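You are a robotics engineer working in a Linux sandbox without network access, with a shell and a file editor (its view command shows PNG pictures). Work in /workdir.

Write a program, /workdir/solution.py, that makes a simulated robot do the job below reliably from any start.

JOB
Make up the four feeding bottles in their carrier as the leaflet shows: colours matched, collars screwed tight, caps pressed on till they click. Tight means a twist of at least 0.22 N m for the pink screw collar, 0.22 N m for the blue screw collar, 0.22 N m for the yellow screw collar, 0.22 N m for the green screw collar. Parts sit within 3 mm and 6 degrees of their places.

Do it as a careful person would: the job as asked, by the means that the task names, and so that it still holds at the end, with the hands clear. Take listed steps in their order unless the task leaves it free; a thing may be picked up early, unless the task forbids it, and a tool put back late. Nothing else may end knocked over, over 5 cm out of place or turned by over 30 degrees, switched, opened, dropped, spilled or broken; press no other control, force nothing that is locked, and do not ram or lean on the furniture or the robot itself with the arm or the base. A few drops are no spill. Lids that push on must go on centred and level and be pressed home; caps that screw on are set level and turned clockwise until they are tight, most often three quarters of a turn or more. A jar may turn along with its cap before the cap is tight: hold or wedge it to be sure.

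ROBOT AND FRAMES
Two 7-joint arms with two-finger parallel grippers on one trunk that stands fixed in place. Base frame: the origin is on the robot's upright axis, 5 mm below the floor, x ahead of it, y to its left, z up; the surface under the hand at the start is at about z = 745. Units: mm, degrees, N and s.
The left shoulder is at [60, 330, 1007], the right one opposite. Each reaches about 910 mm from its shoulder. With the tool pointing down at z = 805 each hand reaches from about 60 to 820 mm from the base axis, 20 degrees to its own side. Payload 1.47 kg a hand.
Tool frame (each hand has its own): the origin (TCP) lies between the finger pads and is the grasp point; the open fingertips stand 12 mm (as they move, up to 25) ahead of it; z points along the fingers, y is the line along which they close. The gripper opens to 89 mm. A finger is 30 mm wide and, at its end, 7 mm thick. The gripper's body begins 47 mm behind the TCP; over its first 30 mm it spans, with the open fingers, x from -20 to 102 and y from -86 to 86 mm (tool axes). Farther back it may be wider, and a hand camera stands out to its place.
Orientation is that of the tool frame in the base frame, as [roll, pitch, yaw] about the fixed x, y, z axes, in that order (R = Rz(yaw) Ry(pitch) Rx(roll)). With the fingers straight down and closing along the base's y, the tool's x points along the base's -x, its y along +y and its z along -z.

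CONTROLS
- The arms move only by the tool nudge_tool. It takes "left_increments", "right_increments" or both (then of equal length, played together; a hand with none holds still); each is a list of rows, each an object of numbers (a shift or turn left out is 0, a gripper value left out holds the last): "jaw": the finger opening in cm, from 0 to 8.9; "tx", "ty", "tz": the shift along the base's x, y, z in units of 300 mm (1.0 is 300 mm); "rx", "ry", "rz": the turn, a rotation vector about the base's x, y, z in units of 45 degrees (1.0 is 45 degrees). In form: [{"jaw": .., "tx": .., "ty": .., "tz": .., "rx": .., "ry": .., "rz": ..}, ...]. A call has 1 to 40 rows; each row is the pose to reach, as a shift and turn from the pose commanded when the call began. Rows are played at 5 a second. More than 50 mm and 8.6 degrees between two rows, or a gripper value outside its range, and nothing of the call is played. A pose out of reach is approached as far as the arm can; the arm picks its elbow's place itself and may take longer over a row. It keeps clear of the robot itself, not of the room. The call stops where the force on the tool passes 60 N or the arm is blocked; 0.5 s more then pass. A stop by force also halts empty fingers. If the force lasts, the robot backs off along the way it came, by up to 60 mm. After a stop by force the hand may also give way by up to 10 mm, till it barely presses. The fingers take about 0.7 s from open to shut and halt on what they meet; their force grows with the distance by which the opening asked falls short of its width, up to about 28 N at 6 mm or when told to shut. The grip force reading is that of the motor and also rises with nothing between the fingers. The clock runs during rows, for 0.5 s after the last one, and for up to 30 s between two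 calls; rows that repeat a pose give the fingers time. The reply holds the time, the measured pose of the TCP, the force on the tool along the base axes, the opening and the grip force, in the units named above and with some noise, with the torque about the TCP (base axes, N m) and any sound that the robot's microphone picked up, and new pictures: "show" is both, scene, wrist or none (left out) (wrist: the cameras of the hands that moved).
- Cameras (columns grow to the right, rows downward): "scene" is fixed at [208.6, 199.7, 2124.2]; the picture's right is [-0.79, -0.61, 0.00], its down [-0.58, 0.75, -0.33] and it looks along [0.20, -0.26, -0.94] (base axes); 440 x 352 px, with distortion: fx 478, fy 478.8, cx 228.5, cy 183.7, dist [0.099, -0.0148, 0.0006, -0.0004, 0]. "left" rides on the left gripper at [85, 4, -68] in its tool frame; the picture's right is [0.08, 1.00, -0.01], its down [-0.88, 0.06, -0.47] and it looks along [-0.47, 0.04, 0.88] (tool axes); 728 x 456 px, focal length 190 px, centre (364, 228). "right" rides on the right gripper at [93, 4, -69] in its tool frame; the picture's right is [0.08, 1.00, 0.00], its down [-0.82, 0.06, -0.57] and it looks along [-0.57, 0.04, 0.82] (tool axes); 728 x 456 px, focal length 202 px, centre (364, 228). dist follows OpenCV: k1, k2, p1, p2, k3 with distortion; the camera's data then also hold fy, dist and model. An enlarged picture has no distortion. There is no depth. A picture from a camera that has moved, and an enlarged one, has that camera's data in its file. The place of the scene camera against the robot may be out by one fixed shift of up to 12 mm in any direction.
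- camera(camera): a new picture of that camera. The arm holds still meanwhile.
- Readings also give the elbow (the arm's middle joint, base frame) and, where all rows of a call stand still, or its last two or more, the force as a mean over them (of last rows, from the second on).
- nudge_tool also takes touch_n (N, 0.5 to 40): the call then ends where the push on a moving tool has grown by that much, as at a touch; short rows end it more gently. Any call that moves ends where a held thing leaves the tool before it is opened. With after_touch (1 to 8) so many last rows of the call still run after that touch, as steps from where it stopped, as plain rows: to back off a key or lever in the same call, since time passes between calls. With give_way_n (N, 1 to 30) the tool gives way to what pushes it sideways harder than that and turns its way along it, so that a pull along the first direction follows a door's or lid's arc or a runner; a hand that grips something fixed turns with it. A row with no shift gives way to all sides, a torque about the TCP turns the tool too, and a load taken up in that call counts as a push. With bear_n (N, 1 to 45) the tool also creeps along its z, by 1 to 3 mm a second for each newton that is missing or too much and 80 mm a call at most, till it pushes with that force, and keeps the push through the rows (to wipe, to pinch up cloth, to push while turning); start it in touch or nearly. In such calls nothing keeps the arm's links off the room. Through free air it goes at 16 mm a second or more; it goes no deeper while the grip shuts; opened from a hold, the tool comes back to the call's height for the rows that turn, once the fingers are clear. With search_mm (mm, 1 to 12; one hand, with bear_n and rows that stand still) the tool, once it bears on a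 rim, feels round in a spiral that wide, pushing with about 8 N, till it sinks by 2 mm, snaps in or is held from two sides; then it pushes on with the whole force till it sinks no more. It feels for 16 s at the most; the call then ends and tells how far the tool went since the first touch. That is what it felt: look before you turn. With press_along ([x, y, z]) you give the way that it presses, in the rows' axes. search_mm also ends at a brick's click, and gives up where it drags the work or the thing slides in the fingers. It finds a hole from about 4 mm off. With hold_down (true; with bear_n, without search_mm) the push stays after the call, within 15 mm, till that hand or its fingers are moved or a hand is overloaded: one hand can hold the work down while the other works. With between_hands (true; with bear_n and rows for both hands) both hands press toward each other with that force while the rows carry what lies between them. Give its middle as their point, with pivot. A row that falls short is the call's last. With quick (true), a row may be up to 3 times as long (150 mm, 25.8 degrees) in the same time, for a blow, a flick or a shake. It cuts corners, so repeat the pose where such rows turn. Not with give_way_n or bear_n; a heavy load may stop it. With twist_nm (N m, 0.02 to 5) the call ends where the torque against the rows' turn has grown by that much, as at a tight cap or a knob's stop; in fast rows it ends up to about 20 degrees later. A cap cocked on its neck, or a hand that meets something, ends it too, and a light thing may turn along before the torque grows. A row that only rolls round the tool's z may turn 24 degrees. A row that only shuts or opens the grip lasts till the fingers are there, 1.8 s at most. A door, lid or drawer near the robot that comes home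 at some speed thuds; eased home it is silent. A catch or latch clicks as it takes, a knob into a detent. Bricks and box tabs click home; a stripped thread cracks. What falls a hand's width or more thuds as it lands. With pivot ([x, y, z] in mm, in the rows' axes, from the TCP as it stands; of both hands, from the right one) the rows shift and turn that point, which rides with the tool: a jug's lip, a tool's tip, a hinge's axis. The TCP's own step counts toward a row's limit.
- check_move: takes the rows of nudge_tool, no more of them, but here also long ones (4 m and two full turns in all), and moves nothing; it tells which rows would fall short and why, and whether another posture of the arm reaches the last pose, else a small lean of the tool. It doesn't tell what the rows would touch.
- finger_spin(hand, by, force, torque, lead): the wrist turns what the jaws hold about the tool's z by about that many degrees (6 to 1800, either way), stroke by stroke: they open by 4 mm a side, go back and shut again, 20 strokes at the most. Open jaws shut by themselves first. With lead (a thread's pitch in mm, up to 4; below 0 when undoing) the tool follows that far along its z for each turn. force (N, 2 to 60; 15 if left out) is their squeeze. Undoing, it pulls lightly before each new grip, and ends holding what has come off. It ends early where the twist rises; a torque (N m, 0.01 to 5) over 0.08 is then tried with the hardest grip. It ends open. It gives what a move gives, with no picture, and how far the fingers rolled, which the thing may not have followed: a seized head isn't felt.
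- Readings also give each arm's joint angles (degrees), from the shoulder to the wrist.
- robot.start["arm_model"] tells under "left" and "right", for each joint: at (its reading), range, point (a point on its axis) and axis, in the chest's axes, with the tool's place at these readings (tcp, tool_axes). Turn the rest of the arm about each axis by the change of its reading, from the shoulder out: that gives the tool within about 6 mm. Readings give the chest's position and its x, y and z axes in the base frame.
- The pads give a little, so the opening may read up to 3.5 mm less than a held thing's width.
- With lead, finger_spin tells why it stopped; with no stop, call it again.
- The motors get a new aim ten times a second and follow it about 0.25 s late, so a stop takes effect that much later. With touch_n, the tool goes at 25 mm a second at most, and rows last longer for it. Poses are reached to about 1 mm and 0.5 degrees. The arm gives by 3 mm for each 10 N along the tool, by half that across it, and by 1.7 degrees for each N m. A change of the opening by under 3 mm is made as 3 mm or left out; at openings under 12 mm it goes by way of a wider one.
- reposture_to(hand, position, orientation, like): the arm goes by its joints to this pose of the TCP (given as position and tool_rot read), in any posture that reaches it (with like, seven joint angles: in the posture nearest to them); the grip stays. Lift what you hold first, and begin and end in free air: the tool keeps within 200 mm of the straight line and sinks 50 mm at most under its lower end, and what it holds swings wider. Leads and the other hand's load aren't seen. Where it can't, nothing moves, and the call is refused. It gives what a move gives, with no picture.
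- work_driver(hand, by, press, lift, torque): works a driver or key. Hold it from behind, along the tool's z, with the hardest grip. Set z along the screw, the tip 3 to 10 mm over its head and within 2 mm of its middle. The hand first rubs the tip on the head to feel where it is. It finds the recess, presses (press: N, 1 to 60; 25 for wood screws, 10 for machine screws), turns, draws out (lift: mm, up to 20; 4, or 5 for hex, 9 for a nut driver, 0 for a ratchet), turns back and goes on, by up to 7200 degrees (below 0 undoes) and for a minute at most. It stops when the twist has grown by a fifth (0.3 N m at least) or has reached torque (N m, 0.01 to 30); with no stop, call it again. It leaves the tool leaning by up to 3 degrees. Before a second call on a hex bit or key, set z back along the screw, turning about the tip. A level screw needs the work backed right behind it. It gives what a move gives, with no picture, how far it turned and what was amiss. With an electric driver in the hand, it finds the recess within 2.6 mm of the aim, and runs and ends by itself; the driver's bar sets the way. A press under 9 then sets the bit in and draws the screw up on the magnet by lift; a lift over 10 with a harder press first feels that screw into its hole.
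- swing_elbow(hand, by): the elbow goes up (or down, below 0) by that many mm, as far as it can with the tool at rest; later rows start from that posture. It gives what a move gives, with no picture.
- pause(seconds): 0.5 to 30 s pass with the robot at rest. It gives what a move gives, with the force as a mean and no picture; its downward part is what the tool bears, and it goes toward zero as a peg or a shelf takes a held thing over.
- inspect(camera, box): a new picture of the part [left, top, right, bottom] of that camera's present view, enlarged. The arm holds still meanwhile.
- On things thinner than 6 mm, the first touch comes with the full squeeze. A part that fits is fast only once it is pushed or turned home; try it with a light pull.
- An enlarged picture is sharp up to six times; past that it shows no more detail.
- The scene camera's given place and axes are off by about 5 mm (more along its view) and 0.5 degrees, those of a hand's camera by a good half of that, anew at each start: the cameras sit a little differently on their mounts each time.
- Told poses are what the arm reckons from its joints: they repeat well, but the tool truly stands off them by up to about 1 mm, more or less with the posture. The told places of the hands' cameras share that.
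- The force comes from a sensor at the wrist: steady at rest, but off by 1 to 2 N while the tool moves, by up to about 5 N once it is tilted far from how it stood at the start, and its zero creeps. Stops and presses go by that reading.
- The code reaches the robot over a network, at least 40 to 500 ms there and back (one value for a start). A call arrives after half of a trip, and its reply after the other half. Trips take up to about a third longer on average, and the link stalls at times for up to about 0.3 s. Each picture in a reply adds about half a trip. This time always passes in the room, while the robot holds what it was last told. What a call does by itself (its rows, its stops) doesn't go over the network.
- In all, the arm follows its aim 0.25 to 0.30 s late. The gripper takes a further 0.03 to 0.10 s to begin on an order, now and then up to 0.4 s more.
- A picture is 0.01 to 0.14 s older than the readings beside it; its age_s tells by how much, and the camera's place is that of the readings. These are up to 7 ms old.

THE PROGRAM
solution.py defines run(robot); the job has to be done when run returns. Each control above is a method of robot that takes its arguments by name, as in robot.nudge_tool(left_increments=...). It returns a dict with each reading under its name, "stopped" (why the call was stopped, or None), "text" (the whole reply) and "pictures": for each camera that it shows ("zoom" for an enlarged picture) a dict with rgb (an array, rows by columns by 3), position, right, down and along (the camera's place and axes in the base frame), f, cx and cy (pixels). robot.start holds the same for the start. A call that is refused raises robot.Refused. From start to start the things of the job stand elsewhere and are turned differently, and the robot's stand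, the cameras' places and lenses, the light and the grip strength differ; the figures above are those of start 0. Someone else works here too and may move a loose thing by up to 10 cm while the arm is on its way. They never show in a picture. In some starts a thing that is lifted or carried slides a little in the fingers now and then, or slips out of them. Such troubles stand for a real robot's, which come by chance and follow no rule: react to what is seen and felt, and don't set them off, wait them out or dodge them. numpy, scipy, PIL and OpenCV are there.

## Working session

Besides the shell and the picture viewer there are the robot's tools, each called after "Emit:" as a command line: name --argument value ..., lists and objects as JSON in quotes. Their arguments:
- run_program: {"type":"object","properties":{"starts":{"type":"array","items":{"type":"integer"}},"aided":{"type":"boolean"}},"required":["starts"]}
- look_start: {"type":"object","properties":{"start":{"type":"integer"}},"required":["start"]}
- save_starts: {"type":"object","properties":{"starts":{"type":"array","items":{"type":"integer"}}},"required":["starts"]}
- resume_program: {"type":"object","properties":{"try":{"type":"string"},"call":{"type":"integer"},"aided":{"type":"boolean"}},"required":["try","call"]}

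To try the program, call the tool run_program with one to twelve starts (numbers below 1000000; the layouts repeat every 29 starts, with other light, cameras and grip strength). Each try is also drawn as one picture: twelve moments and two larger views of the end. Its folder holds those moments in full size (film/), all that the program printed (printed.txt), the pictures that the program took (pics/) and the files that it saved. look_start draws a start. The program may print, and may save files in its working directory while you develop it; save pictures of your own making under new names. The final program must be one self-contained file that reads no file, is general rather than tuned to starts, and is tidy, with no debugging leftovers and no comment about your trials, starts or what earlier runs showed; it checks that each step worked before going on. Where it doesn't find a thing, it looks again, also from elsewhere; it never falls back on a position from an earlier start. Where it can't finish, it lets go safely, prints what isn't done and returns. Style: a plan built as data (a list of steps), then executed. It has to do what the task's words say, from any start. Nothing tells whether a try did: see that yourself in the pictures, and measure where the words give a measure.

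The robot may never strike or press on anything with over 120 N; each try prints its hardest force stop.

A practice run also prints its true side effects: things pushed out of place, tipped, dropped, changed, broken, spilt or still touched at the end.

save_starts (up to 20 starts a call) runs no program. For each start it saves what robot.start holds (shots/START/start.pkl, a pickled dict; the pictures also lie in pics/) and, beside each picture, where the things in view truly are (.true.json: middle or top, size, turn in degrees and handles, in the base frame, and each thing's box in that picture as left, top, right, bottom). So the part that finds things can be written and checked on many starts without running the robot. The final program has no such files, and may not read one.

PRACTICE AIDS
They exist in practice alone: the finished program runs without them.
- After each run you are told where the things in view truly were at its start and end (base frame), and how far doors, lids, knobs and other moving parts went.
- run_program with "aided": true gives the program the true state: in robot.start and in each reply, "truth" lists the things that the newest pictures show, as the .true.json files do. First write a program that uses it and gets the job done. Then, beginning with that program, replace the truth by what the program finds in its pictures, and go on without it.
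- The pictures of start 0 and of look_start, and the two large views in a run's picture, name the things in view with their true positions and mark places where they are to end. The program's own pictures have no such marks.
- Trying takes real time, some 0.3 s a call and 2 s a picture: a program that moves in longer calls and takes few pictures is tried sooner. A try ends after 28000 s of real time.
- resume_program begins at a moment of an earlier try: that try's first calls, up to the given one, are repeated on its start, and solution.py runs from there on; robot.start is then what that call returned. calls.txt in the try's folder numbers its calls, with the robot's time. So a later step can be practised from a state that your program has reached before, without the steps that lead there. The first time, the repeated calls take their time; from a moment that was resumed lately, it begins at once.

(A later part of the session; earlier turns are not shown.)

```bash
cd /workdir; mkdir -p dev; cat > dev/survey.py <<'E'
import pickle, json, numpy as np, cv2
ims=[]
for s in range(29):
    st=pickle.load(open(f'shots/{s}/start.pkl','rb'))
    th={}
    for c in ['scene','left','right']:
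        for t in json.load(open(f'shots/{s}/pics/000_{c}.true.json'))['things']:
            th[(t['name'],tuple(t['centre']))]=t
    print('== start',s,st['left_position'],st['right_position'],st['left_joint angles'],st['right_joint angles'])
    if s<6:
      for k,t in sorted(th.items()): print('   ',t['name'],t['centre'],t['size'],t['yaw'],t['tilt'],t['foot_top_z'],[x for x in t if x not in('name','centre','size','yaw','tilt','foot_top_z','box')])
    else:
      print('   ',[(t['name'],t['centre'],t['size'],t['yaw'],t['tilt']) for k,t in sorted(th.items()) if t['tilt'] or 'carrier' in t['name']], set(tuple(t['size']) for t in th.values()))
    im=st['pictures']['scene']['rgb'].copy()
    cv2.putText(im,str(s),(5,20),0,0.7,(255,0,0),2)
    ims.append(im)
ims.append(ims[-1]*0)
for k in range(0,30,12):
    part=ims[k:k+12]
    while len(part)%4: part.append(ims[-1]*0)
    M=np.vstack([np.hstack(part[i:i+4]) for i in range(0,len(part),4)])
    cv2.imwrite(f'pics/m{k}.png',M[...,::-1])
E
python3 dev/survey.py
```

```text
== start 0 [462.4, -14.5, 1081.3] [473.7, -452.2, 1092.9] [29.2, 10.8, 13.0, 85.2, -2.4, 84.3, -137.7] [-68.6, -13.4, 45.7, 105.7, 9.6, 84.0, 155.2]
    blue feeding bottle [642.0, -289.0, 808.0] [59.0, 59.0, 117.0] -137.0 0 [750.0, 867.0] []
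    blue screw collar [531.0, 276.0, 762.0] [58.0, 58.0, 25.0] 90.0 0 [750.0, 774.0] []
    bottle carrier [597.0, -92.0, 764.0] [192.0, 192.0, 38.0] -107.0 0 [745.0, 784.0] []
    green feeding bottle [631.0, -509.0, 808.0] [59.0, 59.0, 117.0] 166.0 0 [750.0, 867.0] []
    latex teat [403.0, -407.0, 770.0] [44.0, 44.0, 40.0] -157.0 0 [750.0, 790.0] []
    latex teat [468.0, 119.0, 770.0] [44.0, 44.0, 40.0] -125.0 0 [750.0, 790.0] []
    latex teat [519.0, -357.0, 770.0] [44.0, 44.0, 40.0] 152.0 0 [750.0, 790.0] []
    latex teat [547.0, 180.0, 770.0] [44.0, 44.0, 40.0] 160.0 0 [750.0, 790.0] []
    pink feeding bottle [685.0, 91.0, 808.0] [59.0, 59.0, 117.0] 176.0 0 [750.0, 867.0] []
    pink screw collar [529.0, -291.0, 762.0] [58.0, 58.0, 25.0] -56.0 0 [750.0, 774.0] []
    teat cap [616.0, 210.0, 771.0] [57.0, 57.0, 44.0] -95.0 0 [750.0, 793.0] []
    vent tube [569.0, -410.0, 790.0] [45.0, 45.0, 81.0] 117.0 0 [750.0, 831.0] []
    vent tube [628.0, 132.0, 790.0] [45.0, 45.0, 81.0] -80.0 0 [750.0, 831.0] []
    vent tube [657.0, -408.0, 764.0] [45.0, 45.0, 81.0] -23.0 74 [732.0, 797.0] []
    vent tube [678.0, 184.0, 790.0] [45.0, 45.0, 81.0] -57.0 0 [750.0, 831.0] []
    yellow feeding bottle [686.0, 255.0, 808.0] [59.0, 59.0, 117.0] 19.0 0 [750.0, 867.0] []
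== start 1 [394.9, 549.6, 1085.0] [439.0, -304.4, 990.3] [-63.4, -17.0, 25.4, 113.1, 7.2, 82.3, 140.1] [76.4, -40.7, -58.0, 129.2, -34.7, 77.9, -145.7]
    blue feeding bottle [839.0, 289.0, 804.0] [58.0, 58.0, 117.0] -35.0 0 [746.0, 862.0] []
    blue screw collar [620.0, -233.0, 758.0] [57.0, 57.0, 24.0] -109.0 0 [746.0, 770.0] []
    bottle carrier [713.0, -66.0, 760.0] [191.0, 191.0, 38.0] -104.0 0 [741.0, 780.0] []
    green feeding bottle [775.0, 94.0, 804.0] [58.0, 58.0, 117.0] -65.0 0 [746.0, 862.0] []
    latex teat [517.0, -348.0, 766.0] [43.0, 43.0, 40.0] 33.0 0 [746.0, 786.0] []
    latex teat [586.0, -343.0, 766.0] [43.0, 43.0, 40.0] 70.0 0 [746.0, 786.0] []
    latex teat [592.0, 211.0, 766.0] [43.0, 43.0, 40.0] 118.0 0 [746.0, 786.0] []
    latex teat [675.0, 219.0, 766.0] [43.0, 43.0, 40.0] 99.0 0 [746.0, 786.0] []
    pink feeding bottle [767.0, -274.0, 804.0] [58.0, 58.0, 117.0] 51.0 0 [746.0, 862.0] []
    pink screw collar [527.0, -259.0, 758.0] [57.0, 57.0, 24.0] 3.0 0 [746.0, 770.0] []
    teat cap [738.0, 242.0, 767.0] [57.0, 57.0, 43.0] 123.0 0 [746.0, 789.0] []
    vent tube [650.0, -371.0, 786.0] [45.0, 45.0, 81.0] 43.0 0 [746.0, 826.0] []
    vent tube [707.0, 170.0, 786.0] [45.0, 45.0, 81.0] -52.0 0 [746.0, 826.0] []
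    vent tube [760.0, -367.0, 760.0] [45.0, 45.0, 81.0] -177.0 75 [728.0, 793.0] []
    vent tube [793.0, 208.0, 786.0] [45.0, 45.0, 81.0] 43.0 0 [746.0, 826.0] []
    yellow feeding bottle [695.0, -458.0, 804.0] [58.0, 58.0, 117.0] -3.0 0 [746.0, 862.0] []
== start 2 [387.7, 54.8, 1074.4] [471.7, -330.7, 1038.9] [35.2, -10.0, 4.3, 110.0, 0.8, 79.9, -140.6] [84.1, -41.8, -62.4, 116.3, -36.3, 86.9, -148.6]
    blue feeding bottle [531.0, -170.0, 790.0] [56.0, 56.0, 111.0] 158.0 0 [735.0, 846.0] []
    blue screw collar [431.0, 381.0, 746.0] [55.0, 55.0, 23.0] -103.0 0 [735.0, 758.0] []
    bottle carrier [527.0, 11.0, 749.0] [182.0, 182.0, 36.0] -97.0 0 [731.0, 767.0] []
    green feeding bottle [641.0, 217.0, 790.0] [56.0, 56.0, 111.0] 49.0 0 [735.0, 846.0] []
    latex teat [312.0, -265.0, 754.0] [41.0, 41.0, 38.0] -75.0 0 [735.0, 773.0] []
    latex teat [378.0, -269.0, 754.0] [41.0, 41.0, 38.0] -67.0 0 [735.0, 773.0] []
    latex teat [426.0, 270.0, 754.0] [41.0, 41.0, 38.0] 67.0 0 [735.0, 773.0] []
    latex teat [482.0, 314.0, 754.0] [41.0, 41.0, 38.0] -91.0 0 [735.0, 773.0] []
    pink feeding bottle [494.0, -359.0, 790.0] [56.0, 56.0, 111.0] -173.0 0 [735.0, 846.0] []
    pink screw collar [315.0, -196.0, 746.0] [55.0, 55.0, 23.0] 18.0 0 [735.0, 758.0] []
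    teat cap [581.0, 322.0, 755.0] [54.0, 54.0, 42.0] -4.0 0 [735.0, 776.0] []
    vent tube [438.0, -289.0, 773.0] [43.0, 43.0, 77.0] -16.0 0 [735.0, 812.0] []
    vent tube [535.0, -280.0, 749.0] [43.0, 43.0, 77.0] -43.0 75 [718.0, 780.0] []
    vent tube [571.0, 250.0, 773.0] [43.0, 43.0, 77.0] -23.0 0 [735.0, 812.0] []
    vent tube [632.0, 283.0, 773.0] [43.0, 43.0, 77.0] -14.0 0 [735.0, 812.0] []
    yellow feeding bottle [637.0, 398.0, 790.0] [56.0, 56.0, 111.0] 133.0 0 [735.0, 846.0] []
== start 3 [452.9, 96.5, 1015.0] [440.7, -300.8, 1035.3] [30.4, -4.0, 0.3, 113.5, 0.0, 70.4, -149.2] [71.5, -35.4, -52.1, 123.1, -27.5, 81.7, -150.4]
    blue feeding bottle [582.0, -287.0, 799.0] [53.0, 53.0, 106.0] 28.0 0 [745.0, 852.0] []
    blue screw collar [385.0, -150.0, 757.0] [52.0, 52.0, 22.0] -23.0 0 [745.0, 768.0] []
    bottle carrier [555.0, 88.0, 759.0] [174.0, 174.0, 35.0] 70.0 0 [742.0, 776.0] []
    green feeding bottle [600.0, 460.0, 799.0] [53.0, 53.0, 106.0] -51.0 0 [745.0, 852.0] []
    latex teat [381.0, -233.0, 764.0] [40.0, 40.0, 37.0] 98.0 0 [745.0, 782.0] []
    latex teat [388.0, 378.0, 764.0] [40.0, 40.0, 37.0] -91.0 0 [745.0, 782.0] []
    latex teat [453.0, 414.0, 764.0] [40.0, 40.0, 37.0] 112.0 0 [745.0, 782.0] []
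    latex teat [458.0, -197.0, 764.0] [40.0, 40.0, 37.0] 18.0 0 [745.0, 782.0] []
    pink feeding bottle [572.0, 320.0, 799.0] [53.0, 53.0, 106.0] -135.0 0 [745.0, 852.0] []
    pink screw collar [395.0, 454.0, 757.0] [52.0, 52.0, 22.0] -146.0 0 [745.0, 768.0] []
    teat cap [533.0, 435.0, 765.0] [51.0, 51.0, 40.0] 161.0 0 [745.0, 785.0] []
    vent tube [496.0, 350.0, 782.0] [41.0, 41.0, 73.0] 23.0 0 [745.0, 819.0] []
    vent tube [516.0, -243.0, 782.0] [41.0, 41.0, 73.0] 57.0 0 [745.0, 819.0] []
    vent tube [599.0, 386.0, 782.0] [41.0, 41.0, 73.0] 156.0 0 [745.0, 819.0] []
    vent tube [666.0, -221.0, 755.0] [41.0, 41.0, 73.0] 164.0 74 [722.0, 789.0] []
    yellow feeding bottle [582.0, -126.0, 799.0] [53.0, 53.0, 106.0] -135.0 0 [745.0, 852.0] []
== start 4 [389.1, 48.1, 1056.5] [389.6, -329.8, 1059.6] [34.9, -9.0, 5.2, 111.9, 0.9, 77.1, -140.0] [75.0, -54.4, -46.7, 126.0, -36.6, 96.3, -141.3]
    blue feeding bottle [637.0, 319.0, 802.0] [53.0, 53.0, 105.0] 52.0 0 [750.0, 855.0] []
    blue screw collar [497.0, 331.0, 761.0] [52.0, 52.0, 22.0] 68.0 0 [750.0, 772.0] []
    bottle carrier [597.0, -51.0, 763.0] [172.0, 172.0, 34.0] -69.0 0 [746.0, 780.0] []
    green feeding bottle [633.0, -413.0, 802.0] [53.0, 53.0, 105.0] -80.0 0 [750.0, 855.0] []
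    latex teat [431.0, -405.0, 768.0] [39.0, 39.0, 36.0] 146.0 0 [750.0, 786.0] []
    latex teat [446.0, 224.0, 768.0] [39.0, 39.0, 36.0] -71.0 0 [750.0, 786.0] []
    latex teat [481.0, -367.0, 768.0] [39.0, 39.0, 36.0] 108.0 0 [750.0, 786.0] []
    latex teat [496.0, 265.0, 768.0] [39.0, 39.0, 36.0] 120.0 0 [750.0, 786.0] []
    pink feeding bottle [610.0, -277.0, 802.0] [53.0, 53.0, 105.0] -100.0 0 [750.0, 855.0] []
    pink screw collar [409.0, -305.0, 761.0] [52.0, 52.0, 22.0] 35.0 0 [750.0, 772.0] []
    teat cap [571.0, 298.0, 769.0] [51.0, 51.0, 39.0] 38.0 0 [750.0, 789.0] []
    vent tube [552.0, 199.0, 786.0] [41.0, 41.0, 73.0] -79.0 0 [750.0, 823.0] []
    vent tube [567.0, -382.0, 786.0] [41.0, 41.0, 73.0] 35.0 0 [750.0, 823.0] []
    vent tube [637.0, 254.0, 786.0] [41.0, 41.0, 73.0] 12.0 0 [750.0, 823.0] []
    vent tube [706.0, -377.0, 759.0] [41.0, 41.0, 73.0] 40.0 75 [730.0, 789.0] []
    yellow feeding bottle [610.0, 148.0, 802.0] [53.0, 53.0, 105.0] 78.0 0 [750.0, 855.0] []
== start 5 [411.1, 212.0, 1082.8] [578.4, -279.4, 1003.1] [71.2, -29.5, -40.0, 117.9, -18.5, 85.7, -143.4] [119.4, -47.4, -85.8, 97.2, -47.3, 88.1, -142.5]
    blue feeding bottle [629.0, -78.0, 808.0] [57.0, 57.0, 113.0] 24.0 0 [751.0, 865.0] []
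    blue screw collar [486.0, -46.0, 763.0] [56.0, 56.0, 24.0] 6.0 0 [751.0, 775.0] []
    bottle carrier [493.0, 119.0, 766.0] [186.0, 186.0, 37.0] -81.0 0 [747.0, 784.0] []
    green feeding bottle [588.0, 521.0, 808.0] [57.0, 57.0, 113.0] 45.0 0 [751.0, 865.0] []
    latex teat [380.0, 408.0, 771.0] [42.0, 42.0, 39.0] 62.0 0 [751.0, 791.0] []
    latex teat [413.0, -181.0, 771.0] [42.0, 42.0, 39.0] 70.0 0 [751.0, 791.0] []
    latex teat [457.0, 430.0, 771.0] [42.0, 42.0, 39.0] 65.0 0 [751.0, 791.0] []
    latex teat [496.0, -141.0, 771.0] [42.0, 42.0, 39.0] 112.0 0 [751.0, 791.0] []
    pink feeding bottle [627.0, -248.0, 808.0] [57.0, 57.0, 113.0] 73.0 0 [751.0, 865.0] []
    pink screw collar [400.0, 481.0, 763.0] [56.0, 56.0, 24.0] -149.0 0 [751.0, 775.0] []
    teat cap [556.0, 453.0, 773.0] [55.0, 55.0, 42.0] -171.0 0 [751.0, 794.0] []
    vent tube [538.0, 370.0, 791.0] [44.0, 44.0, 78.0] -160.0 0 [751.0, 830.0] []
    vent tube [568.0, -201.0, 791.0] [44.0, 44.0, 78.0] 91.0 0 [751.0, 830.0] []
    vent tube [726.0, 480.0, 782.0] [44.0, 44.0, 78.0] 70.0 135 [732.0, 831.0] []
    vent tube [740.0, -169.0, 762.0] [44.0, 44.0, 78.0] -172.0 75 [722.0, 801.0] []
    yellow feeding bottle [583.0, 328.0, 808.0] [57.0, 57.0, 113.0] 28.0 0 [751.0, 865.0] []
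== start 6 [424.9, 183.6, 1046.1] [415.2, -204.0, 1052.9] [72.7, -23.9, -42.2, 120.6, -16.2, 78.1, -143.6] [90.3, -39.2, -52.0, 120.9, -30.0, 86.3, -132.4]
    [('bottle carrier', [537.0, 56.0, 758.0], [190.0, 190.0, 38.0], -85.0, 0), ('vent tube', [691.0, 280.0, 756.0], [45.0, 45.0, 80.0], -121.0, 71), ('vent tube', [738.0, -172.0, 754.0], [45.0, 45.0, 80.0], 77.0, 75)] {(190.0, 190.0, 38.0), (58.0, 58.0, 116.0), (43.0, 43.0, 40.0), (45.0, 45.0, 80.0), (56.0, 56.0, 43.0), (57.0, 57.0, 24.0)}
== start 7 [436.1, 156.3, 990.3] [420.2, -194.0, 1051.7] [48.7, -12.3, -22.1, 125.1, -5.0, 66.4, -150.8] [65.4, -23.9, -36.8, 121.2, -14.5, 78.6, -146.0]
    [('bottle carrier', [578.0, 61.0, 759.0], [186.0, 186.0, 37.0], -176.0, 0), ('vent tube', [607.0, -148.0, 763.0], [44.0, 44.0, 78.0], -112.0, 82), ('vent tube', [665.0, 364.0, 759.0], [44.0, 44.0, 78.0], -144.0, 74)] {(57.0, 57.0, 113.0), (186.0, 186.0, 37.0), (42.0, 42.0, 39.0), (56.0, 56.0, 24.0), (55.0, 55.0, 42.0), (44.0, 44.0, 78.0)}
== start 8 [449.6, 109.5, 1037.1] [471.3, -269.6, 1004.8] [33.9, -6.0, -4.2, 112.0, -0.4, 74.0, -150.1] [90.1, -38.2, -65.3, 120.8, -34.8, 79.5, -142.3]
    [('bottle carrier', [610.0, -1.0, 754.0], [185.0, 185.0, 37.0], 101.0, 0), ('vent tube', [740.0, 291.0, 752.0], [44.0, 44.0, 78.0], -77.0, 71), ('vent tube', [810.0, -237.0, 750.0], [44.0, 44.0, 78.0], 26.0, 75)] {(57.0, 57.0, 113.0), (42.0, 42.0, 39.0), (56.0, 56.0, 24.0), (55.0, 55.0, 42.0), (185.0, 185.0, 37.0), (44.0, 44.0, 78.0)}
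== start 9 [449.8, 300.0, 995.9] [435.0, -158.9, 998.8] [76.4, -36.5, -58.6, 126.9, -31.5, 76.4, -148.4] [66.4, -15.7, -38.1, 124.3, -10.2, 68.4, -146.7]
    [('bottle carrier', [567.0, 150.0, 765.0], [173.0, 173.0, 35.0], 90.0, 0), ('vent tube', [690.0, 439.0, 762.0], [41.0, 41.0, 73.0], 51.0, 78), ('vent tube', [817.0, -206.0, 761.0], [41.0, 41.0, 73.0], -158.0, 75)] {(51.0, 51.0, 39.0), (41.0, 41.0, 73.0), (52.0, 52.0, 22.0), (173.0, 173.0, 35.0), (53.0, 53.0, 106.0), (39.0, 39.0, 37.0)}
== start 10 [458.1, 65.2, 990.6] [436.6, -351.5, 1045.9] [24.8, 0.8, 8.9, 112.1, -0.1, 67.1, -146.3] [76.7, -47.8, -55.3, 121.0, -37.6, 90.9, -148.1]
    [('bottle carrier', [509.0, -66.0, 765.0], [182.0, 182.0, 36.0], -1.0, 0), ('vent tube', [534.0, -335.0, 765.0], [43.0, 43.0, 77.0], 97.0, 75)] {(56.0, 56.0, 111.0), (41.0, 41.0, 38.0), (55.0, 55.0, 23.0), (182.0, 182.0, 36.0), (43.0, 43.0, 77.0), (54.0, 54.0, 42.0)}
== start 11 [451.7, 102.2, 990.2] [443.5, -245.4, 1030.1] [24.1, -4.0, 5.9, 117.6, 0.4, 66.4, -150.1] [88.4, -39.6, -57.8, 121.4, -32.8, 83.6, -138.2]
    [('bottle carrier', [526.0, -42.0, 759.0], [190.0, 190.0, 38.0], -119.0, 0), ('vent tube', [727.0, -348.0, 755.0], [45.0, 45.0, 80.0], -116.0, 75)] {(190.0, 190.0, 38.0), (58.0, 58.0, 116.0), (43.0, 43.0, 40.0), (45.0, 45.0, 80.0), (56.0, 56.0, 43.0), (57.0, 57.0, 24.0)}
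== start 12 [447.3, 120.0, 1019.2] [545.8, -323.3, 990.9] [43.8, -7.4, -14.4, 116.2, -1.9, 71.0, -149.9] [103.8, -38.4, -84.1, 107.9, -38.9, 79.6, -150.3]
    [('bottle carrier', [496.0, 41.0, 763.0], [167.0, 167.0, 33.0], -5.0, 0), ('vent tube', [678.0, -247.0, 759.0], [39.0, 39.0, 70.0], -120.0, 75)] {(51.0, 51.0, 102.0), (38.0, 38.0, 35.0), (50.0, 50.0, 21.0), (167.0, 167.0, 33.0), (39.0, 39.0, 70.0), (49.0, 49.0, 38.0)}
== start 13 [462.2, 18.5, 1047.5] [466.6, -436.2, 992.3] [26.0, 5.9, 12.5, 96.8, -1.3, 77.5, -141.3] [-67.6, -16.0, 48.3, 123.5, 12.8, 67.9, 154.7]
    [('bottle carrier', [466.0, -15.0, 755.0], [170.0, 170.0, 34.0], -115.0, 0), ('vent tube', [577.0, 297.0, 753.0], [40.0, 40.0, 72.0], -49.0, 71), ('vent tube', [642.0, -308.0, 751.0], [40.0, 40.0, 72.0], -4.0, 75)] {(39.0, 39.0, 36.0), (51.0, 51.0, 22.0), (40.0, 40.0, 72.0), (52.0, 52.0, 104.0), (170.0, 170.0, 34.0), (50.0, 50.0, 39.0)}
== start 14 [345.5, 611.0, 1023.1] [423.7, -186.3, 1012.2] [-36.7, -15.1, -6.9, 123.2, -1.9, 71.8, 137.1] [66.1, -22.0, -38.6, 126.2, -14.2, 71.9, -146.0]
    [('bottle carrier', [635.0, 103.0, 767.0], [190.0, 190.0, 38.0], -91.0, 0), ('vent tube', [754.0, -206.0, 767.0], [45.0, 45.0, 80.0], 85.0, 75), ('vent tube', [852.0, 477.0, 788.0], [45.0, 45.0, 80.0], -81.0, 180)] {(190.0, 190.0, 38.0), (58.0, 58.0, 116.0), (43.0, 43.0, 40.0), (45.0, 45.0, 80.0), (56.0, 56.0, 43.0), (57.0, 57.0, 24.0)}
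== start 15 [445.3, 126.1, 1029.3] [516.1, -317.2, 1015.4] [46.8, -8.7, -17.6, 115.6, -2.8, 72.7, -149.9] [94.2, -34.4, -75.3, 111.5, -33.7, 80.3, -151.8]
    [('bottle carrier', [582.0, 40.0, 755.0], [192.0, 192.0, 38.0], -72.0, 0), ('vent tube', [768.0, -318.0, 750.0], [45.0, 45.0, 81.0], -6.0, 75), ('vent tube', [848.0, 424.0, 776.0], [45.0, 45.0, 81.0], 112.0, 180)] {(45.0, 45.0, 81.0), (59.0, 59.0, 117.0), (58.0, 58.0, 25.0), (192.0, 192.0, 38.0), (57.0, 57.0, 44.0), (44.0, 44.0, 40.0)}
== start 16 [386.2, 64.1, 1079.7] [456.1, -403.3, 1079.1] [36.9, -11.3, 2.0, 110.4, 0.4, 80.8, -141.2] [-63.3, -21.6, 43.3, 113.4, 14.8, 83.0, 156.1]
    [('bottle carrier', [695.0, -58.0, 752.0], [182.0, 182.0, 36.0], 7.0, 0), ('vent tube', [759.0, -321.0, 753.0], [43.0, 43.0, 77.0], 80.0, 84), ('vent tube', [784.0, 213.0, 752.0], [43.0, 43.0, 77.0], -18.0, 75)] {(56.0, 56.0, 111.0), (41.0, 41.0, 38.0), (55.0, 55.0, 23.0), (182.0, 182.0, 36.0), (43.0, 43.0, 77.0), (54.0, 54.0, 42.0)}
== start 17 [424.8, 182.9, 1047.9] [417.3, -260.1, 1034.6] [72.7, -23.7, -42.1, 120.2, -15.9, 78.3, -143.7] [84.0, -45.4, -52.5, 125.3, -34.4, 87.0, -136.4]
    [('bottle carrier', [501.0, 12.0, 760.0], [183.0, 183.0, 37.0], -95.0, 0), ('vent tube', [720.0, 350.0, 781.0], [43.0, 43.0, 77.0], 15.0, 157)] {(56.0, 56.0, 112.0), (183.0, 183.0, 37.0), (55.0, 55.0, 23.0), (42.0, 42.0, 39.0), (43.0, 43.0, 77.0), (54.0, 54.0, 42.0)}
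== start 18 [363.2, 146.1, 1085.9] [573.5, -291.5, 1010.9] [58.9, -26.1, -21.3, 120.5, -9.3, 84.2, -139.5] [116.9, -46.6, -84.6, 97.6, -46.4, 88.7, -143.8]
    [('bottle carrier', [440.0, 109.0, 753.0], [170.0, 170.0, 34.0], 18.0, 0), ('vent tube', [491.0, 440.0, 753.0], [40.0, 40.0, 72.0], 136.0, 75), ('vent tube', [722.0, -72.0, 749.0], [40.0, 40.0, 72.0], 11.0, 75)] {(39.0, 39.0, 36.0), (51.0, 51.0, 22.0), (40.0, 40.0, 72.0), (52.0, 52.0, 104.0), (170.0, 170.0, 34.0), (50.0, 50.0, 39.0)}
== start 19 [455.2, 81.6, 1008.9] [411.5, -212.2, 1023.7] [24.3, -1.9, 7.7, 112.1, 0.3, 69.9, -148.1] [65.0, -27.9, -38.4, 127.9, -17.5, 75.3, -145.4]
    [('bottle carrier', [607.0, 61.0, 749.0], [175.0, 175.0, 35.0], 84.0, 0), ('vent tube', [804.0, 333.0, 749.0], [41.0, 41.0, 74.0], 176.0, 75), ('vent tube', [855.0, -278.0, 745.0], [41.0, 41.0, 74.0], -124.0, 75)] {(40.0, 40.0, 37.0), (41.0, 41.0, 74.0), (52.0, 52.0, 40.0), (53.0, 53.0, 107.0), (175.0, 175.0, 35.0), (52.0, 52.0, 22.0)}
== start 20 [390.9, 35.5, 1048.4] [236.1, -689.6, 981.7] [36.0, -7.2, 5.3, 111.4, 0.7, 75.7, -138.8] [-52.7, -13.9, -10.4, 128.8, -2.7, 65.0, 118.4]
    [('bottle carrier', [539.0, -152.0, 749.0], [171.0, 171.0, 34.0], -98.0, 0), ('vent tube', [684.0, -348.0, 747.0], [40.0, 40.0, 72.0], -40.0, 71)] {(39.0, 39.0, 36.0), (51.0, 51.0, 22.0), (40.0, 40.0, 72.0), (52.0, 52.0, 104.0), (171.0, 171.0, 34.0), (51.0, 51.0, 39.0)}
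== start 21 [388.8, 55.3, 1082.0] [456.9, -396.0, 1042.2] [35.6, -10.0, 3.9, 108.8, 0.6, 81.0, -140.7] [-60.3, -21.6, 43.2, 119.6, 15.0, 76.9, 157.3]
    [('bottle carrier', [543.0, 18.0, 748.0], [179.0, 179.0, 36.0], -10.0, 0), ('vent tube', [782.0, 388.0, 744.0], [42.0, 42.0, 75.0], -39.0, 75), ('vent tube', [783.0, -151.0, 744.0], [42.0, 42.0, 75.0], 46.0, 75)] {(54.0, 54.0, 23.0), (53.0, 53.0, 41.0), (42.0, 42.0, 75.0), (41.0, 41.0, 38.0), (179.0, 179.0, 36.0), (55.0, 55.0, 109.0)}
== start 22 [450.9, 104.2, 1052.4] [473.2, -282.1, 1001.8] [28.8, -5.5, 1.2, 108.9, 0.1, 76.6, -150.1] [88.7, -38.2, -65.7, 121.1, -35.1, 79.2, -143.9]
    [('bottle carrier', [616.0, -19.0, 754.0], [177.0, 177.0, 35.0], -18.0, 0), ('vent tube', [764.0, 251.0, 754.0], [42.0, 42.0, 75.0], 162.0, 75), ('vent tube', [817.0, -278.0, 750.0], [42.0, 42.0, 75.0], -21.0, 75)] {(40.0, 40.0, 37.0), (42.0, 42.0, 75.0), (53.0, 53.0, 40.0), (177.0, 177.0, 35.0), (53.0, 53.0, 23.0), (54.0, 54.0, 108.0)}
== start 23 [429.5, 171.5, 1012.8] [417.3, -200.2, 1024.2] [73.6, -21.0, -44.0, 124.0, -15.1, 71.9, -143.8] [65.5, -25.2, -38.3, 126.2, -15.9, 74.7, -145.7]
    [('bottle carrier', [707.0, 93.0, 762.0], [179.0, 179.0, 36.0], 24.0, 0)] {(54.0, 54.0, 23.0), (53.0, 53.0, 41.0), (42.0, 42.0, 75.0), (41.0, 41.0, 38.0), (179.0, 179.0, 36.0), (55.0, 55.0, 109.0)}
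== start 24 [456.1, 277.6, 1017.1] [425.9, -181.3, 1024.4] [88.9, -43.6, -61.4, 121.7, -37.5, 84.2, -139.7] [66.0, -21.2, -37.9, 123.8, -13.3, 73.5, -146.2]
    [('bottle carrier', [615.0, 80.0, 755.0], [192.0, 192.0, 38.0], -3.0, 0), ('vent tube', [749.0, -143.0, 750.0], [45.0, 45.0, 81.0], 124.0, 74)] {(45.0, 45.0, 81.0), (59.0, 59.0, 117.0), (58.0, 58.0, 25.0), (192.0, 192.0, 38.0), (57.0, 57.0, 44.0), (44.0, 44.0, 40.0)}
== start 25 [461.2, 38.7, 1019.8] [421.1, -328.3, 1026.0] [26.0, 3.5, 10.3, 104.1, -0.7, 72.4, -143.5] [71.0, -44.8, -51.9, 127.4, -33.9, 84.9, -147.9]
    [('bottle carrier', [607.0, -71.0, 763.0], [174.0, 174.0, 35.0], -107.0, 0), ('vent tube', [814.0, 229.0, 759.0], [41.0, 41.0, 73.0], 177.0, 75)] {(40.0, 40.0, 37.0), (52.0, 52.0, 40.0), (174.0, 174.0, 35.0), (41.0, 41.0, 73.0), (53.0, 53.0, 106.0), (52.0, 52.0, 22.0)}
== start 26 [439.4, 145.6, 1042.5] [415.0, -205.4, 1063.7] [38.9, -11.3, -11.8, 116.3, -2.4, 74.9, -152.1] [90.5, -39.2, -51.4, 119.2, -29.6, 88.0, -132.5]
    [('bottle carrier', [539.0, 7.0, 754.0], [188.0, 188.0, 38.0], -83.0, 0), ('vent tube', [611.0, -190.0, 754.0], [44.0, 44.0, 80.0], -12.0, 74)] {(44.0, 44.0, 80.0), (188.0, 188.0, 38.0), (43.0, 43.0, 40.0), (56.0, 56.0, 43.0), (58.0, 58.0, 115.0), (57.0, 57.0, 24.0)}
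== start 27 [459.2, 57.1, 992.7] [291.3, -261.6, 1032.7] [25.1, 1.8, 9.4, 110.6, -0.3, 67.6, -145.4] [55.4, -55.0, -24.7, 143.7, -20.0, 88.8, -139.0]
    [('bottle carrier', [605.0, 4.0, 758.0], [175.0, 175.0, 35.0], 63.0, 0), ('vent tube', [806.0, -257.0, 756.0], [41.0, 41.0, 74.0], -81.0, 71)] {(53.0, 53.0, 22.0), (40.0, 40.0, 37.0), (41.0, 41.0, 74.0), (52.0, 52.0, 40.0), (53.0, 53.0, 107.0), (175.0, 175.0, 35.0)}
== start 28 [370.4, 126.1, 1078.9] [425.4, -323.1, 1043.4] [43.7, -21.0, -8.4, 119.2, -3.1, 81.6, -143.8] [69.6, -40.9, -50.3, 124.1, -30.2, 85.5, -150.0]
    [('bottle carrier', [650.0, 79.0, 764.0], [168.0, 168.0, 34.0], 64.0, 0), ('vent tube', [830.0, -239.0, 760.0], [40.0, 40.0, 71.0], 3.0, 75)] {(51.0, 51.0, 22.0), (38.0, 38.0, 36.0), (50.0, 50.0, 38.0), (40.0, 40.0, 71.0), (168.0, 168.0, 34.0), (51.0, 51.0, 103.0)}
```

View /workdir/pics/m0.png

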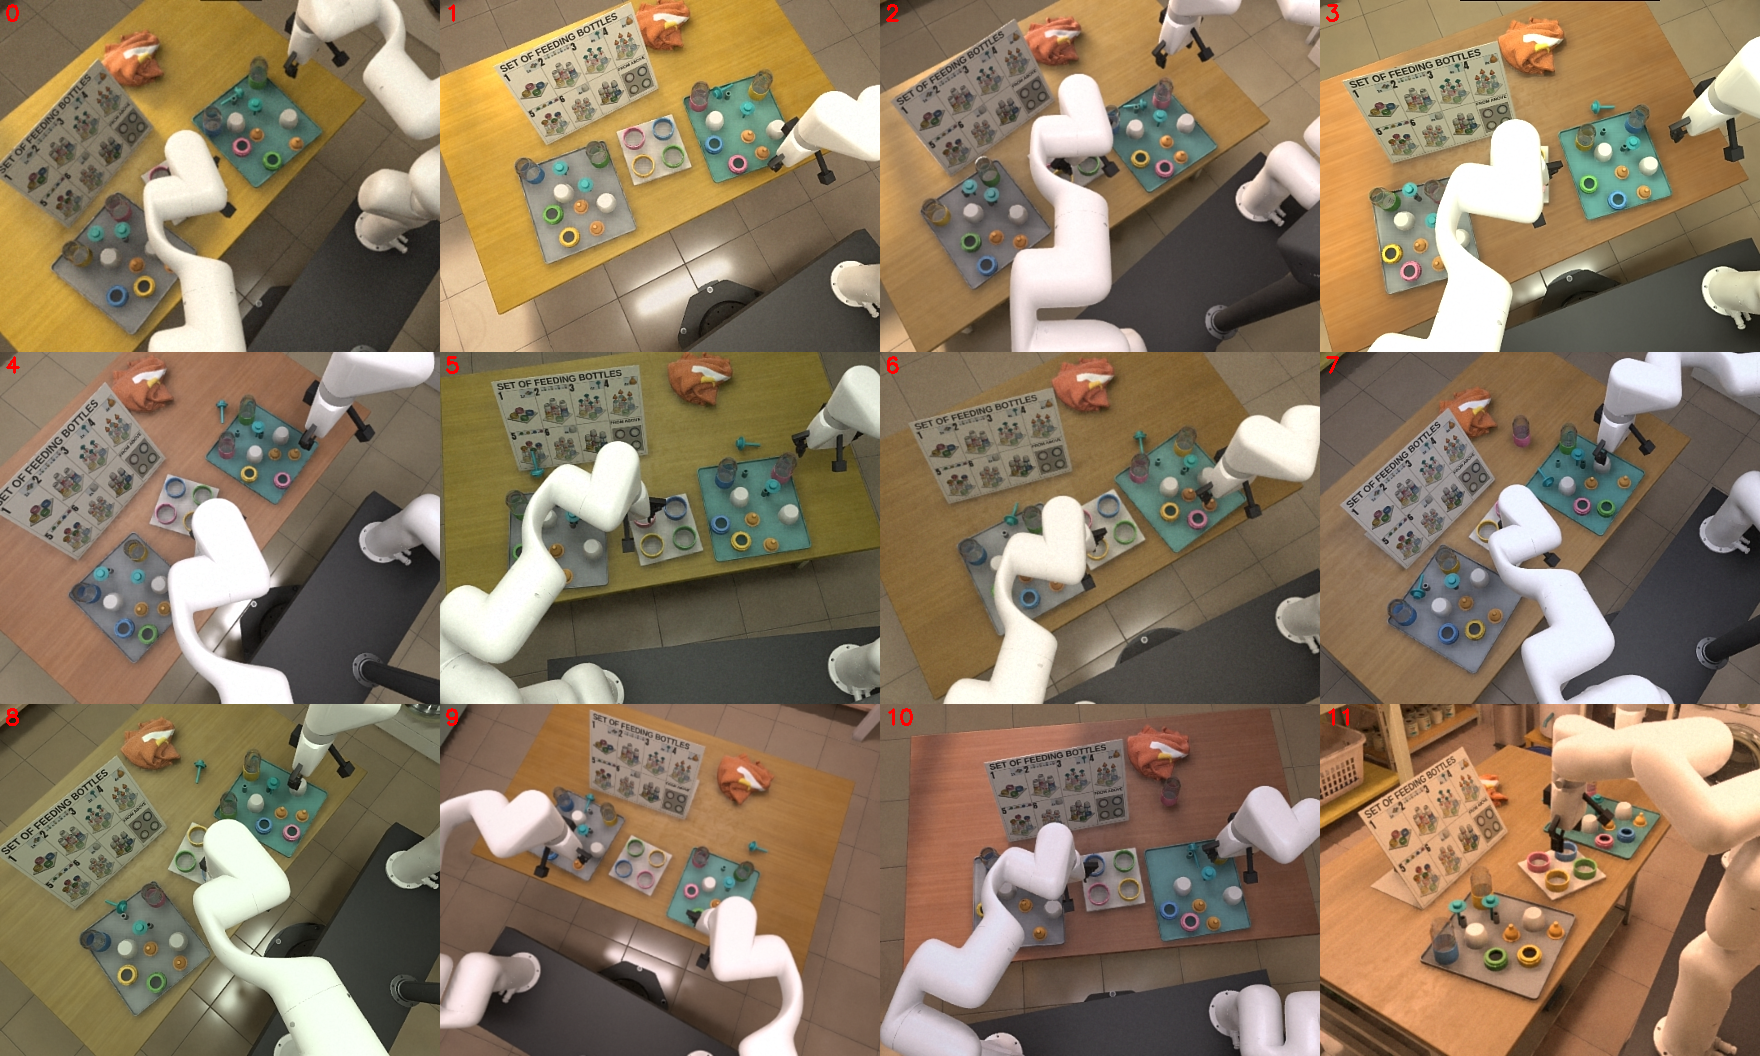

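View /workdir/pics/m12.png

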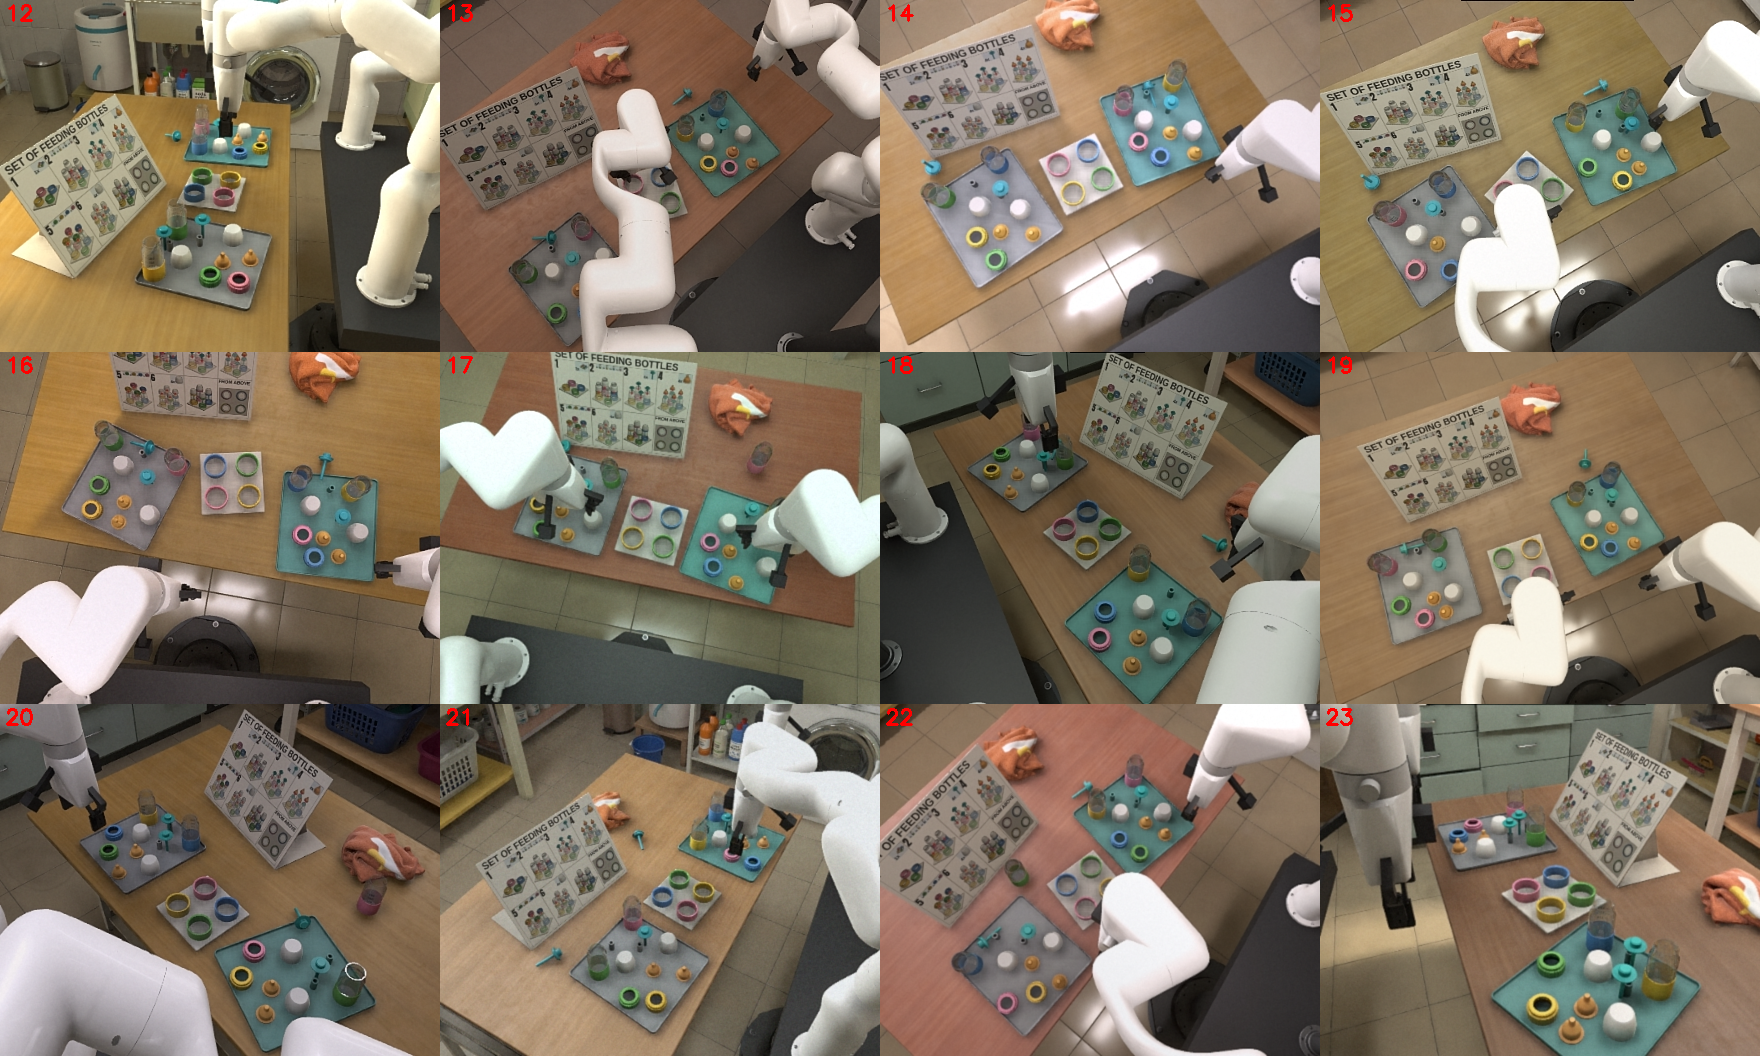

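```bash
cd /workdir; cat > dev/base.py <<'E'
import numpy as np, cv2, pickle, json
from scipy.spatial.transform import Rotation as Rot

def rpy(a): return Rot.from_euler('xyz', a, degrees=True).as_matrix()
def down(yaw=0.0):
    return Rot.from_euler('z', yaw, degrees=True).as_matrix() @ np.diag([-1.0, 1.0, -1.0])
def rot(axis, deg):
    a=np.asarray(axis,float); return Rot.from_rotvec(a/np.linalg.norm(a)*np.radians(deg)).as_matrix()

class B:
    def __init__(s, robot):
        s.r = robot; s.last = robot.start; s.n=0
    def pose(s, h):
        return np.array(s.last[h+'_position'],float), rpy(s.last[h+'_tool_rot'])
    def rows(s, h, p, R=None, jaw=None, step=45, astep=8, nmin=1):
        p0,R0=s.pose(h)
        d=np.zeros(3) if p is None else np.asarray(p,float)-p0
        w=np.zeros(3) if R is None else np.degrees(Rot.from_matrix(R@R0.T).as_rotvec())
        n=int(max(nmin,np.ceil(np.linalg.norm(d)/step),np.ceil(np.linalg.norm(w)/astep)))
        out=[]
        for i in range(1,n+1):
            a=d*i/n/300; b=w*i/n/45
            r=dict(tx=a[0],ty=a[1],tz=a[2],rx=b[0],ry=b[1],rz=b[2])
            r={k:float(v) for k,v in r.items()}
            if jaw is not None: r['jaw']=jaw/10
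            out.append(r)
        return out
    def nudge(s,h,rows,**k):
        s.last=s.r.nudge_tool(**{h+'_increments':rows},**k); return s.last
    def go(s,h,p,R=None,jaw=None,step=45,astep=8,nmin=1,**k):
        return s.nudge(h,s.rows(h,p,R,jaw,step,astep,nmin),**k)
    def rel(s,h,d,**k):
        return s.go(h,s.pose(h)[0]+d,**k)
    def jaw(s,h,mm):
        return s.nudge(h,[{'jaw':mm/10}])
    def say(s,h,tag=''):
        l=s.last
        extra=[x for x in l['text'].split('\n') if not x.startswith(('left_','right_','chest','time_s','truth'))]
        print(tag,'t',l['time_s'],l[h+'_position'],l[h+'_tool_rot'],'F',l[h+'_force'],'T',l[h+'_torque'],'op',l[h+'_opening'],l[h+'_grip_force'],'stop',l['stopped'],extra)
    def save(s,name,obj):
        pickle.dump(obj,open(name+'.pkl','wb'))
def project(c,P):
    P=np.asarray(P,float)-c['position']
    z=P@c['along']
    return np.stack([c['cx']+c['f']*(P@c['right'])/z, c['cy']+c['f']*(P@c['down'])/z],-1)
E
cat > dev/e1.py <<'E'
def run(robot):
    b=B(robot)
    print(robot.start.keys())
    print(len(robot.start['truth']))
    for t in robot.start['truth']: print(t)
    r=robot.inspect(camera='scene',box=[50,0,230,144])
    print(r['text']); print({k:(v if k!='rgb' else v.shape) for k,v in r['pictures']['zoom'].items()})
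    b.go('left',[720,120,1020],rot([0,1,0],-20)@down(0)); b.say('left')
    r=robot.camera(camera='left')
    for box in ([200,60,520,260],):
        r=robot.inspect(camera='left',box=box)
        print({k:(v if k!='rgb' else v.shape) for k,v in r['pictures']['zoom'].items()})
    b.go('left',[600,350,1020],down(0)); b.say('left')
    b.go('right',[740,-66,900],down(0)); b.say('right')
    r=robot.camera(camera='right')
    for t in r['truth']: print(t)
    c=r['pictures']['right']
    u=project(c,[713,-66,760])
    r=robot.inspect(camera='right',box=[int(u[0]-130),int(u[1]-130),int(u[0]+130),int(u[1]+130)])
    print({k:(v if k!='rgb' else v.shape) for k,v in r['pictures']['zoom'].items()})
    b.go('right',[640,-350,900],down(0)); b.say('right')
    r=robot.camera(camera='right')
    for t in r['truth']: print(t)
    c=r['pictures']['right']
    for P in ([767,-274,804],[760,-367,760],[650,-371,786],[586,-343,766],[620,-233,758],[695,-458,804]):
        u=project(c,P)
        w=55
        r=robot.inspect(camera='right',box=[int(u[0]-w),int(max(0,u[1]-w)),int(u[0]+w),int(u[1]+w)])
E
cat dev/base.py dev/e1.py > solution.py
```

```text
(no output)
```

Emit:
run_program --starts '[1]' --aided true

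```text
start 1: the program ran to its end; ended at 16 s after 16 calls; force stops 0; side effects: none; picture: runs/004_start1/film.png
truly, at the start (base frame, mm): bottle carrier middle [713.0, -66.0, 760.0], turned -104.0 degrees; pink feeding bottle middle [767.0, -274.0, 804.0], turned 51.0 degrees; vent tube middle [793.0, 208.0, 786.0], turned 43.0 degrees; latex teat middle [675.0, 219.0, 766.0], turned 99.0 degrees; blue feeding bottle middle [839.0, 289.0, 804.0], turned -35.0 degrees; vent tube middle [707.0, 170.0, 786.0], turned -52.0 degrees; latex teat middle [592.0, 211.0, 766.0], turned 118.0 degrees; yellow feeding bottle middle [695.0, -458.0, 804.0], turned -3.0 degrees; vent tube middle [760.0, -367.0, 760.0], turned -177.0 degrees; latex teat middle [586.0, -343.0, 766.0], turned 70.0 degrees; green feeding bottle middle [775.0, 94.0, 804.0], turned -65.0 degrees; vent tube middle [650.0, -371.0, 786.0], turned 43.0 degrees; latex teat middle [517.0, -348.0, 766.0], turned 33.0 degrees; pink screw collar middle [527.0, -259.0, 758.0], turned 3.0 degrees; teat cap middle [738.0, 242.0, 767.0], turned 123.0 degrees; blue screw collar middle [620.0, -233.0, 758.0], turned -109.0 degrees
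truly, at the end (base frame, mm): bottle carrier middle [713.0, -66.0, 760.0], turned -104.0 degrees; pink feeding bottle middle [767.0, -274.0, 804.0], turned 51.0 degrees; vent tube middle [793.0, 208.0, 786.0], turned 43.0 degrees; latex teat middle [675.0, 219.0, 766.0], turned 99.0 degrees; blue feeding bottle middle [839.0, 289.0, 804.0], turned -35.0 degrees; vent tube middle [707.0, 170.0, 786.0], turned -52.0 degrees; latex teat middle [592.0, 211.0, 766.0], turned 118.0 degrees; yellow feeding bottle middle [695.0, -458.0, 804.0], turned -3.0 degrees; vent tube middle [760.0, -367.0, 760.0], turned -177.0 degrees; latex teat middle [586.0, -343.0, 766.0], turned 70.0 degrees; green feeding bottle middle [775.0, 94.0, 804.0], turned -65.0 degrees; vent tube middle [650.0, -371.0, 786.0], turned 43.0 degrees; latex teat middle [517.0, -348.0, 766.0], turned 33.0 degrees; pink screw collar middle [527.0, -259.0, 758.0], turned 3.0 degrees; teat cap middle [738.0, 242.0, 767.0], turned 123.0 degrees; blue screw collar middle [620.0, -233.0, 758.0], turned -109.0 degrees
age_s': 0.031, 'rgb': (456, 728, 3)}
 t 14.6 [640.0, -348.2, 899.9] [180.0, 0.0, -179.9] F [0.0, -0.1, 0.0] T [0.01, -0.01, 0.0] op 88.7 0.1 stop None ["right joints allow a turn about the tool's z of: [360.0, 0.0]"]
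{'name': 'bottle carrier', 'centre': [713.0, -66.0, 760.0], 'size': [191.0, 191.0, 38.0], 'yaw': -104.0, 'tilt': 0, 'foot_top_z': [741.0, 780.0]}
{'name': 'pink feeding bottle', 'centre': [767.0, -274.0, 804.0], 'size': [58.0, 58.0, 117.0], 'yaw': 51.0, 'tilt': 0, 'foot_top_z': [746.0, 862.0]}
{'name': 'vent tube', 'centre': [793.0, 208.0, 786.0], 'size': [45.0, 45.0, 81.0], 'yaw': 43.0, 'tilt': 0, 'foot_top_z': [746.0, 826.0]}
{'name': 'latex teat', 'centre': [675.0, 219.0, 766.0], 'size': [43.0, 43.0, 40.0], 'yaw': 99.0, 'tilt': 0, 'foot_top_z': [746.0, 786.0]}
{'name': 'blue feeding bottle', 'centre': [839.0, 289.0, 804.0], 'size': [58.0, 58.0, 117.0], 'yaw': -35.0, 'tilt': 0, 'foot_top_z': [746.0, 862.0]}
{'name': 'vent tube', 'centre': [707.0, 170.0, 786.0], 'size': [45.0, 45.0, 81.0], 'yaw': -52.0, 'tilt': 0, 'foot_top_z': [746.0, 826.0]}
{'name': 'latex teat', 'centre': [592.0, 211.0, 766.0], 'size': [43.0, 43.0, 40.0], 'yaw': 118.0, 'tilt': 0, 'foot_top_z': [746.0, 786.0]}
{'name': 'yellow feeding bottle', 'centre': [695.0, -458.0, 804.0], 'size': [58.0, 58.0, 117.0], 'yaw': -3.0, 'tilt': 0, 'foot_top_z': [746.0, 862.0]}
{'name': 'vent tube', 'centre': [760.0, -367.0, 760.0], 'size': [45.0, 45.0, 81.0], 'yaw': -177.0, 'tilt': 75, 'foot_top_z': [728.0, 793.0]}
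{'name': 'latex teat', 'centre': [586.0, -343.0, 766.0], 'size': [43.0, 43.0, 40.0], 'yaw': 70.0, 'tilt': 0, 'foot_top_z': [746.0, 786.0]}
{'name': 'green feeding bottle', 'centre': [775.0, 94.0, 804.0], 'size': [58.0, 58.0, 117.0], 'yaw': -65.0, 'tilt': 0, 'foot_top_z': [746.0, 862.0]}
{'name': 'vent tube', 'centre': [650.0, -371.0, 786.0], 'size': [45.0, 45.0, 81.0], 'yaw': 43.0, 'tilt': 0, 'foot_top_z': [746.0, 826.0]}
{'name': 'latex teat', 'centre': [517.0, -348.0, 766.0], 'size': [43.0, 43.0, 40.0], 'yaw': 33.0, 'tilt': 0, 'foot_top_z': [746.0, 786.0]}
{'name': 'pink screw collar', 'centre': [527.0, -259.0, 758.0], 'size': [57.0, 57.0, 24.0], 'yaw': 3.0, 'tilt': 0, 'foot_top_z': [746.0, 770.0]}
{'name': 'teat cap', 'centre': [738.0, 242.0, 767.0], 'size': [57.0, 57.0, 43.0], 'yaw': 123.0, 'tilt': 0, 'foot_top_z': [746.0, 789.0]}
{'name': 'blue screw collar', 'centre': [620.0, -233.0, 758.0], 'size': [57.0, 57.0, 24.0], 'yaw': -109.0, 'tilt': 0, 'foot_top_z': [746.0, 770.0]}
```

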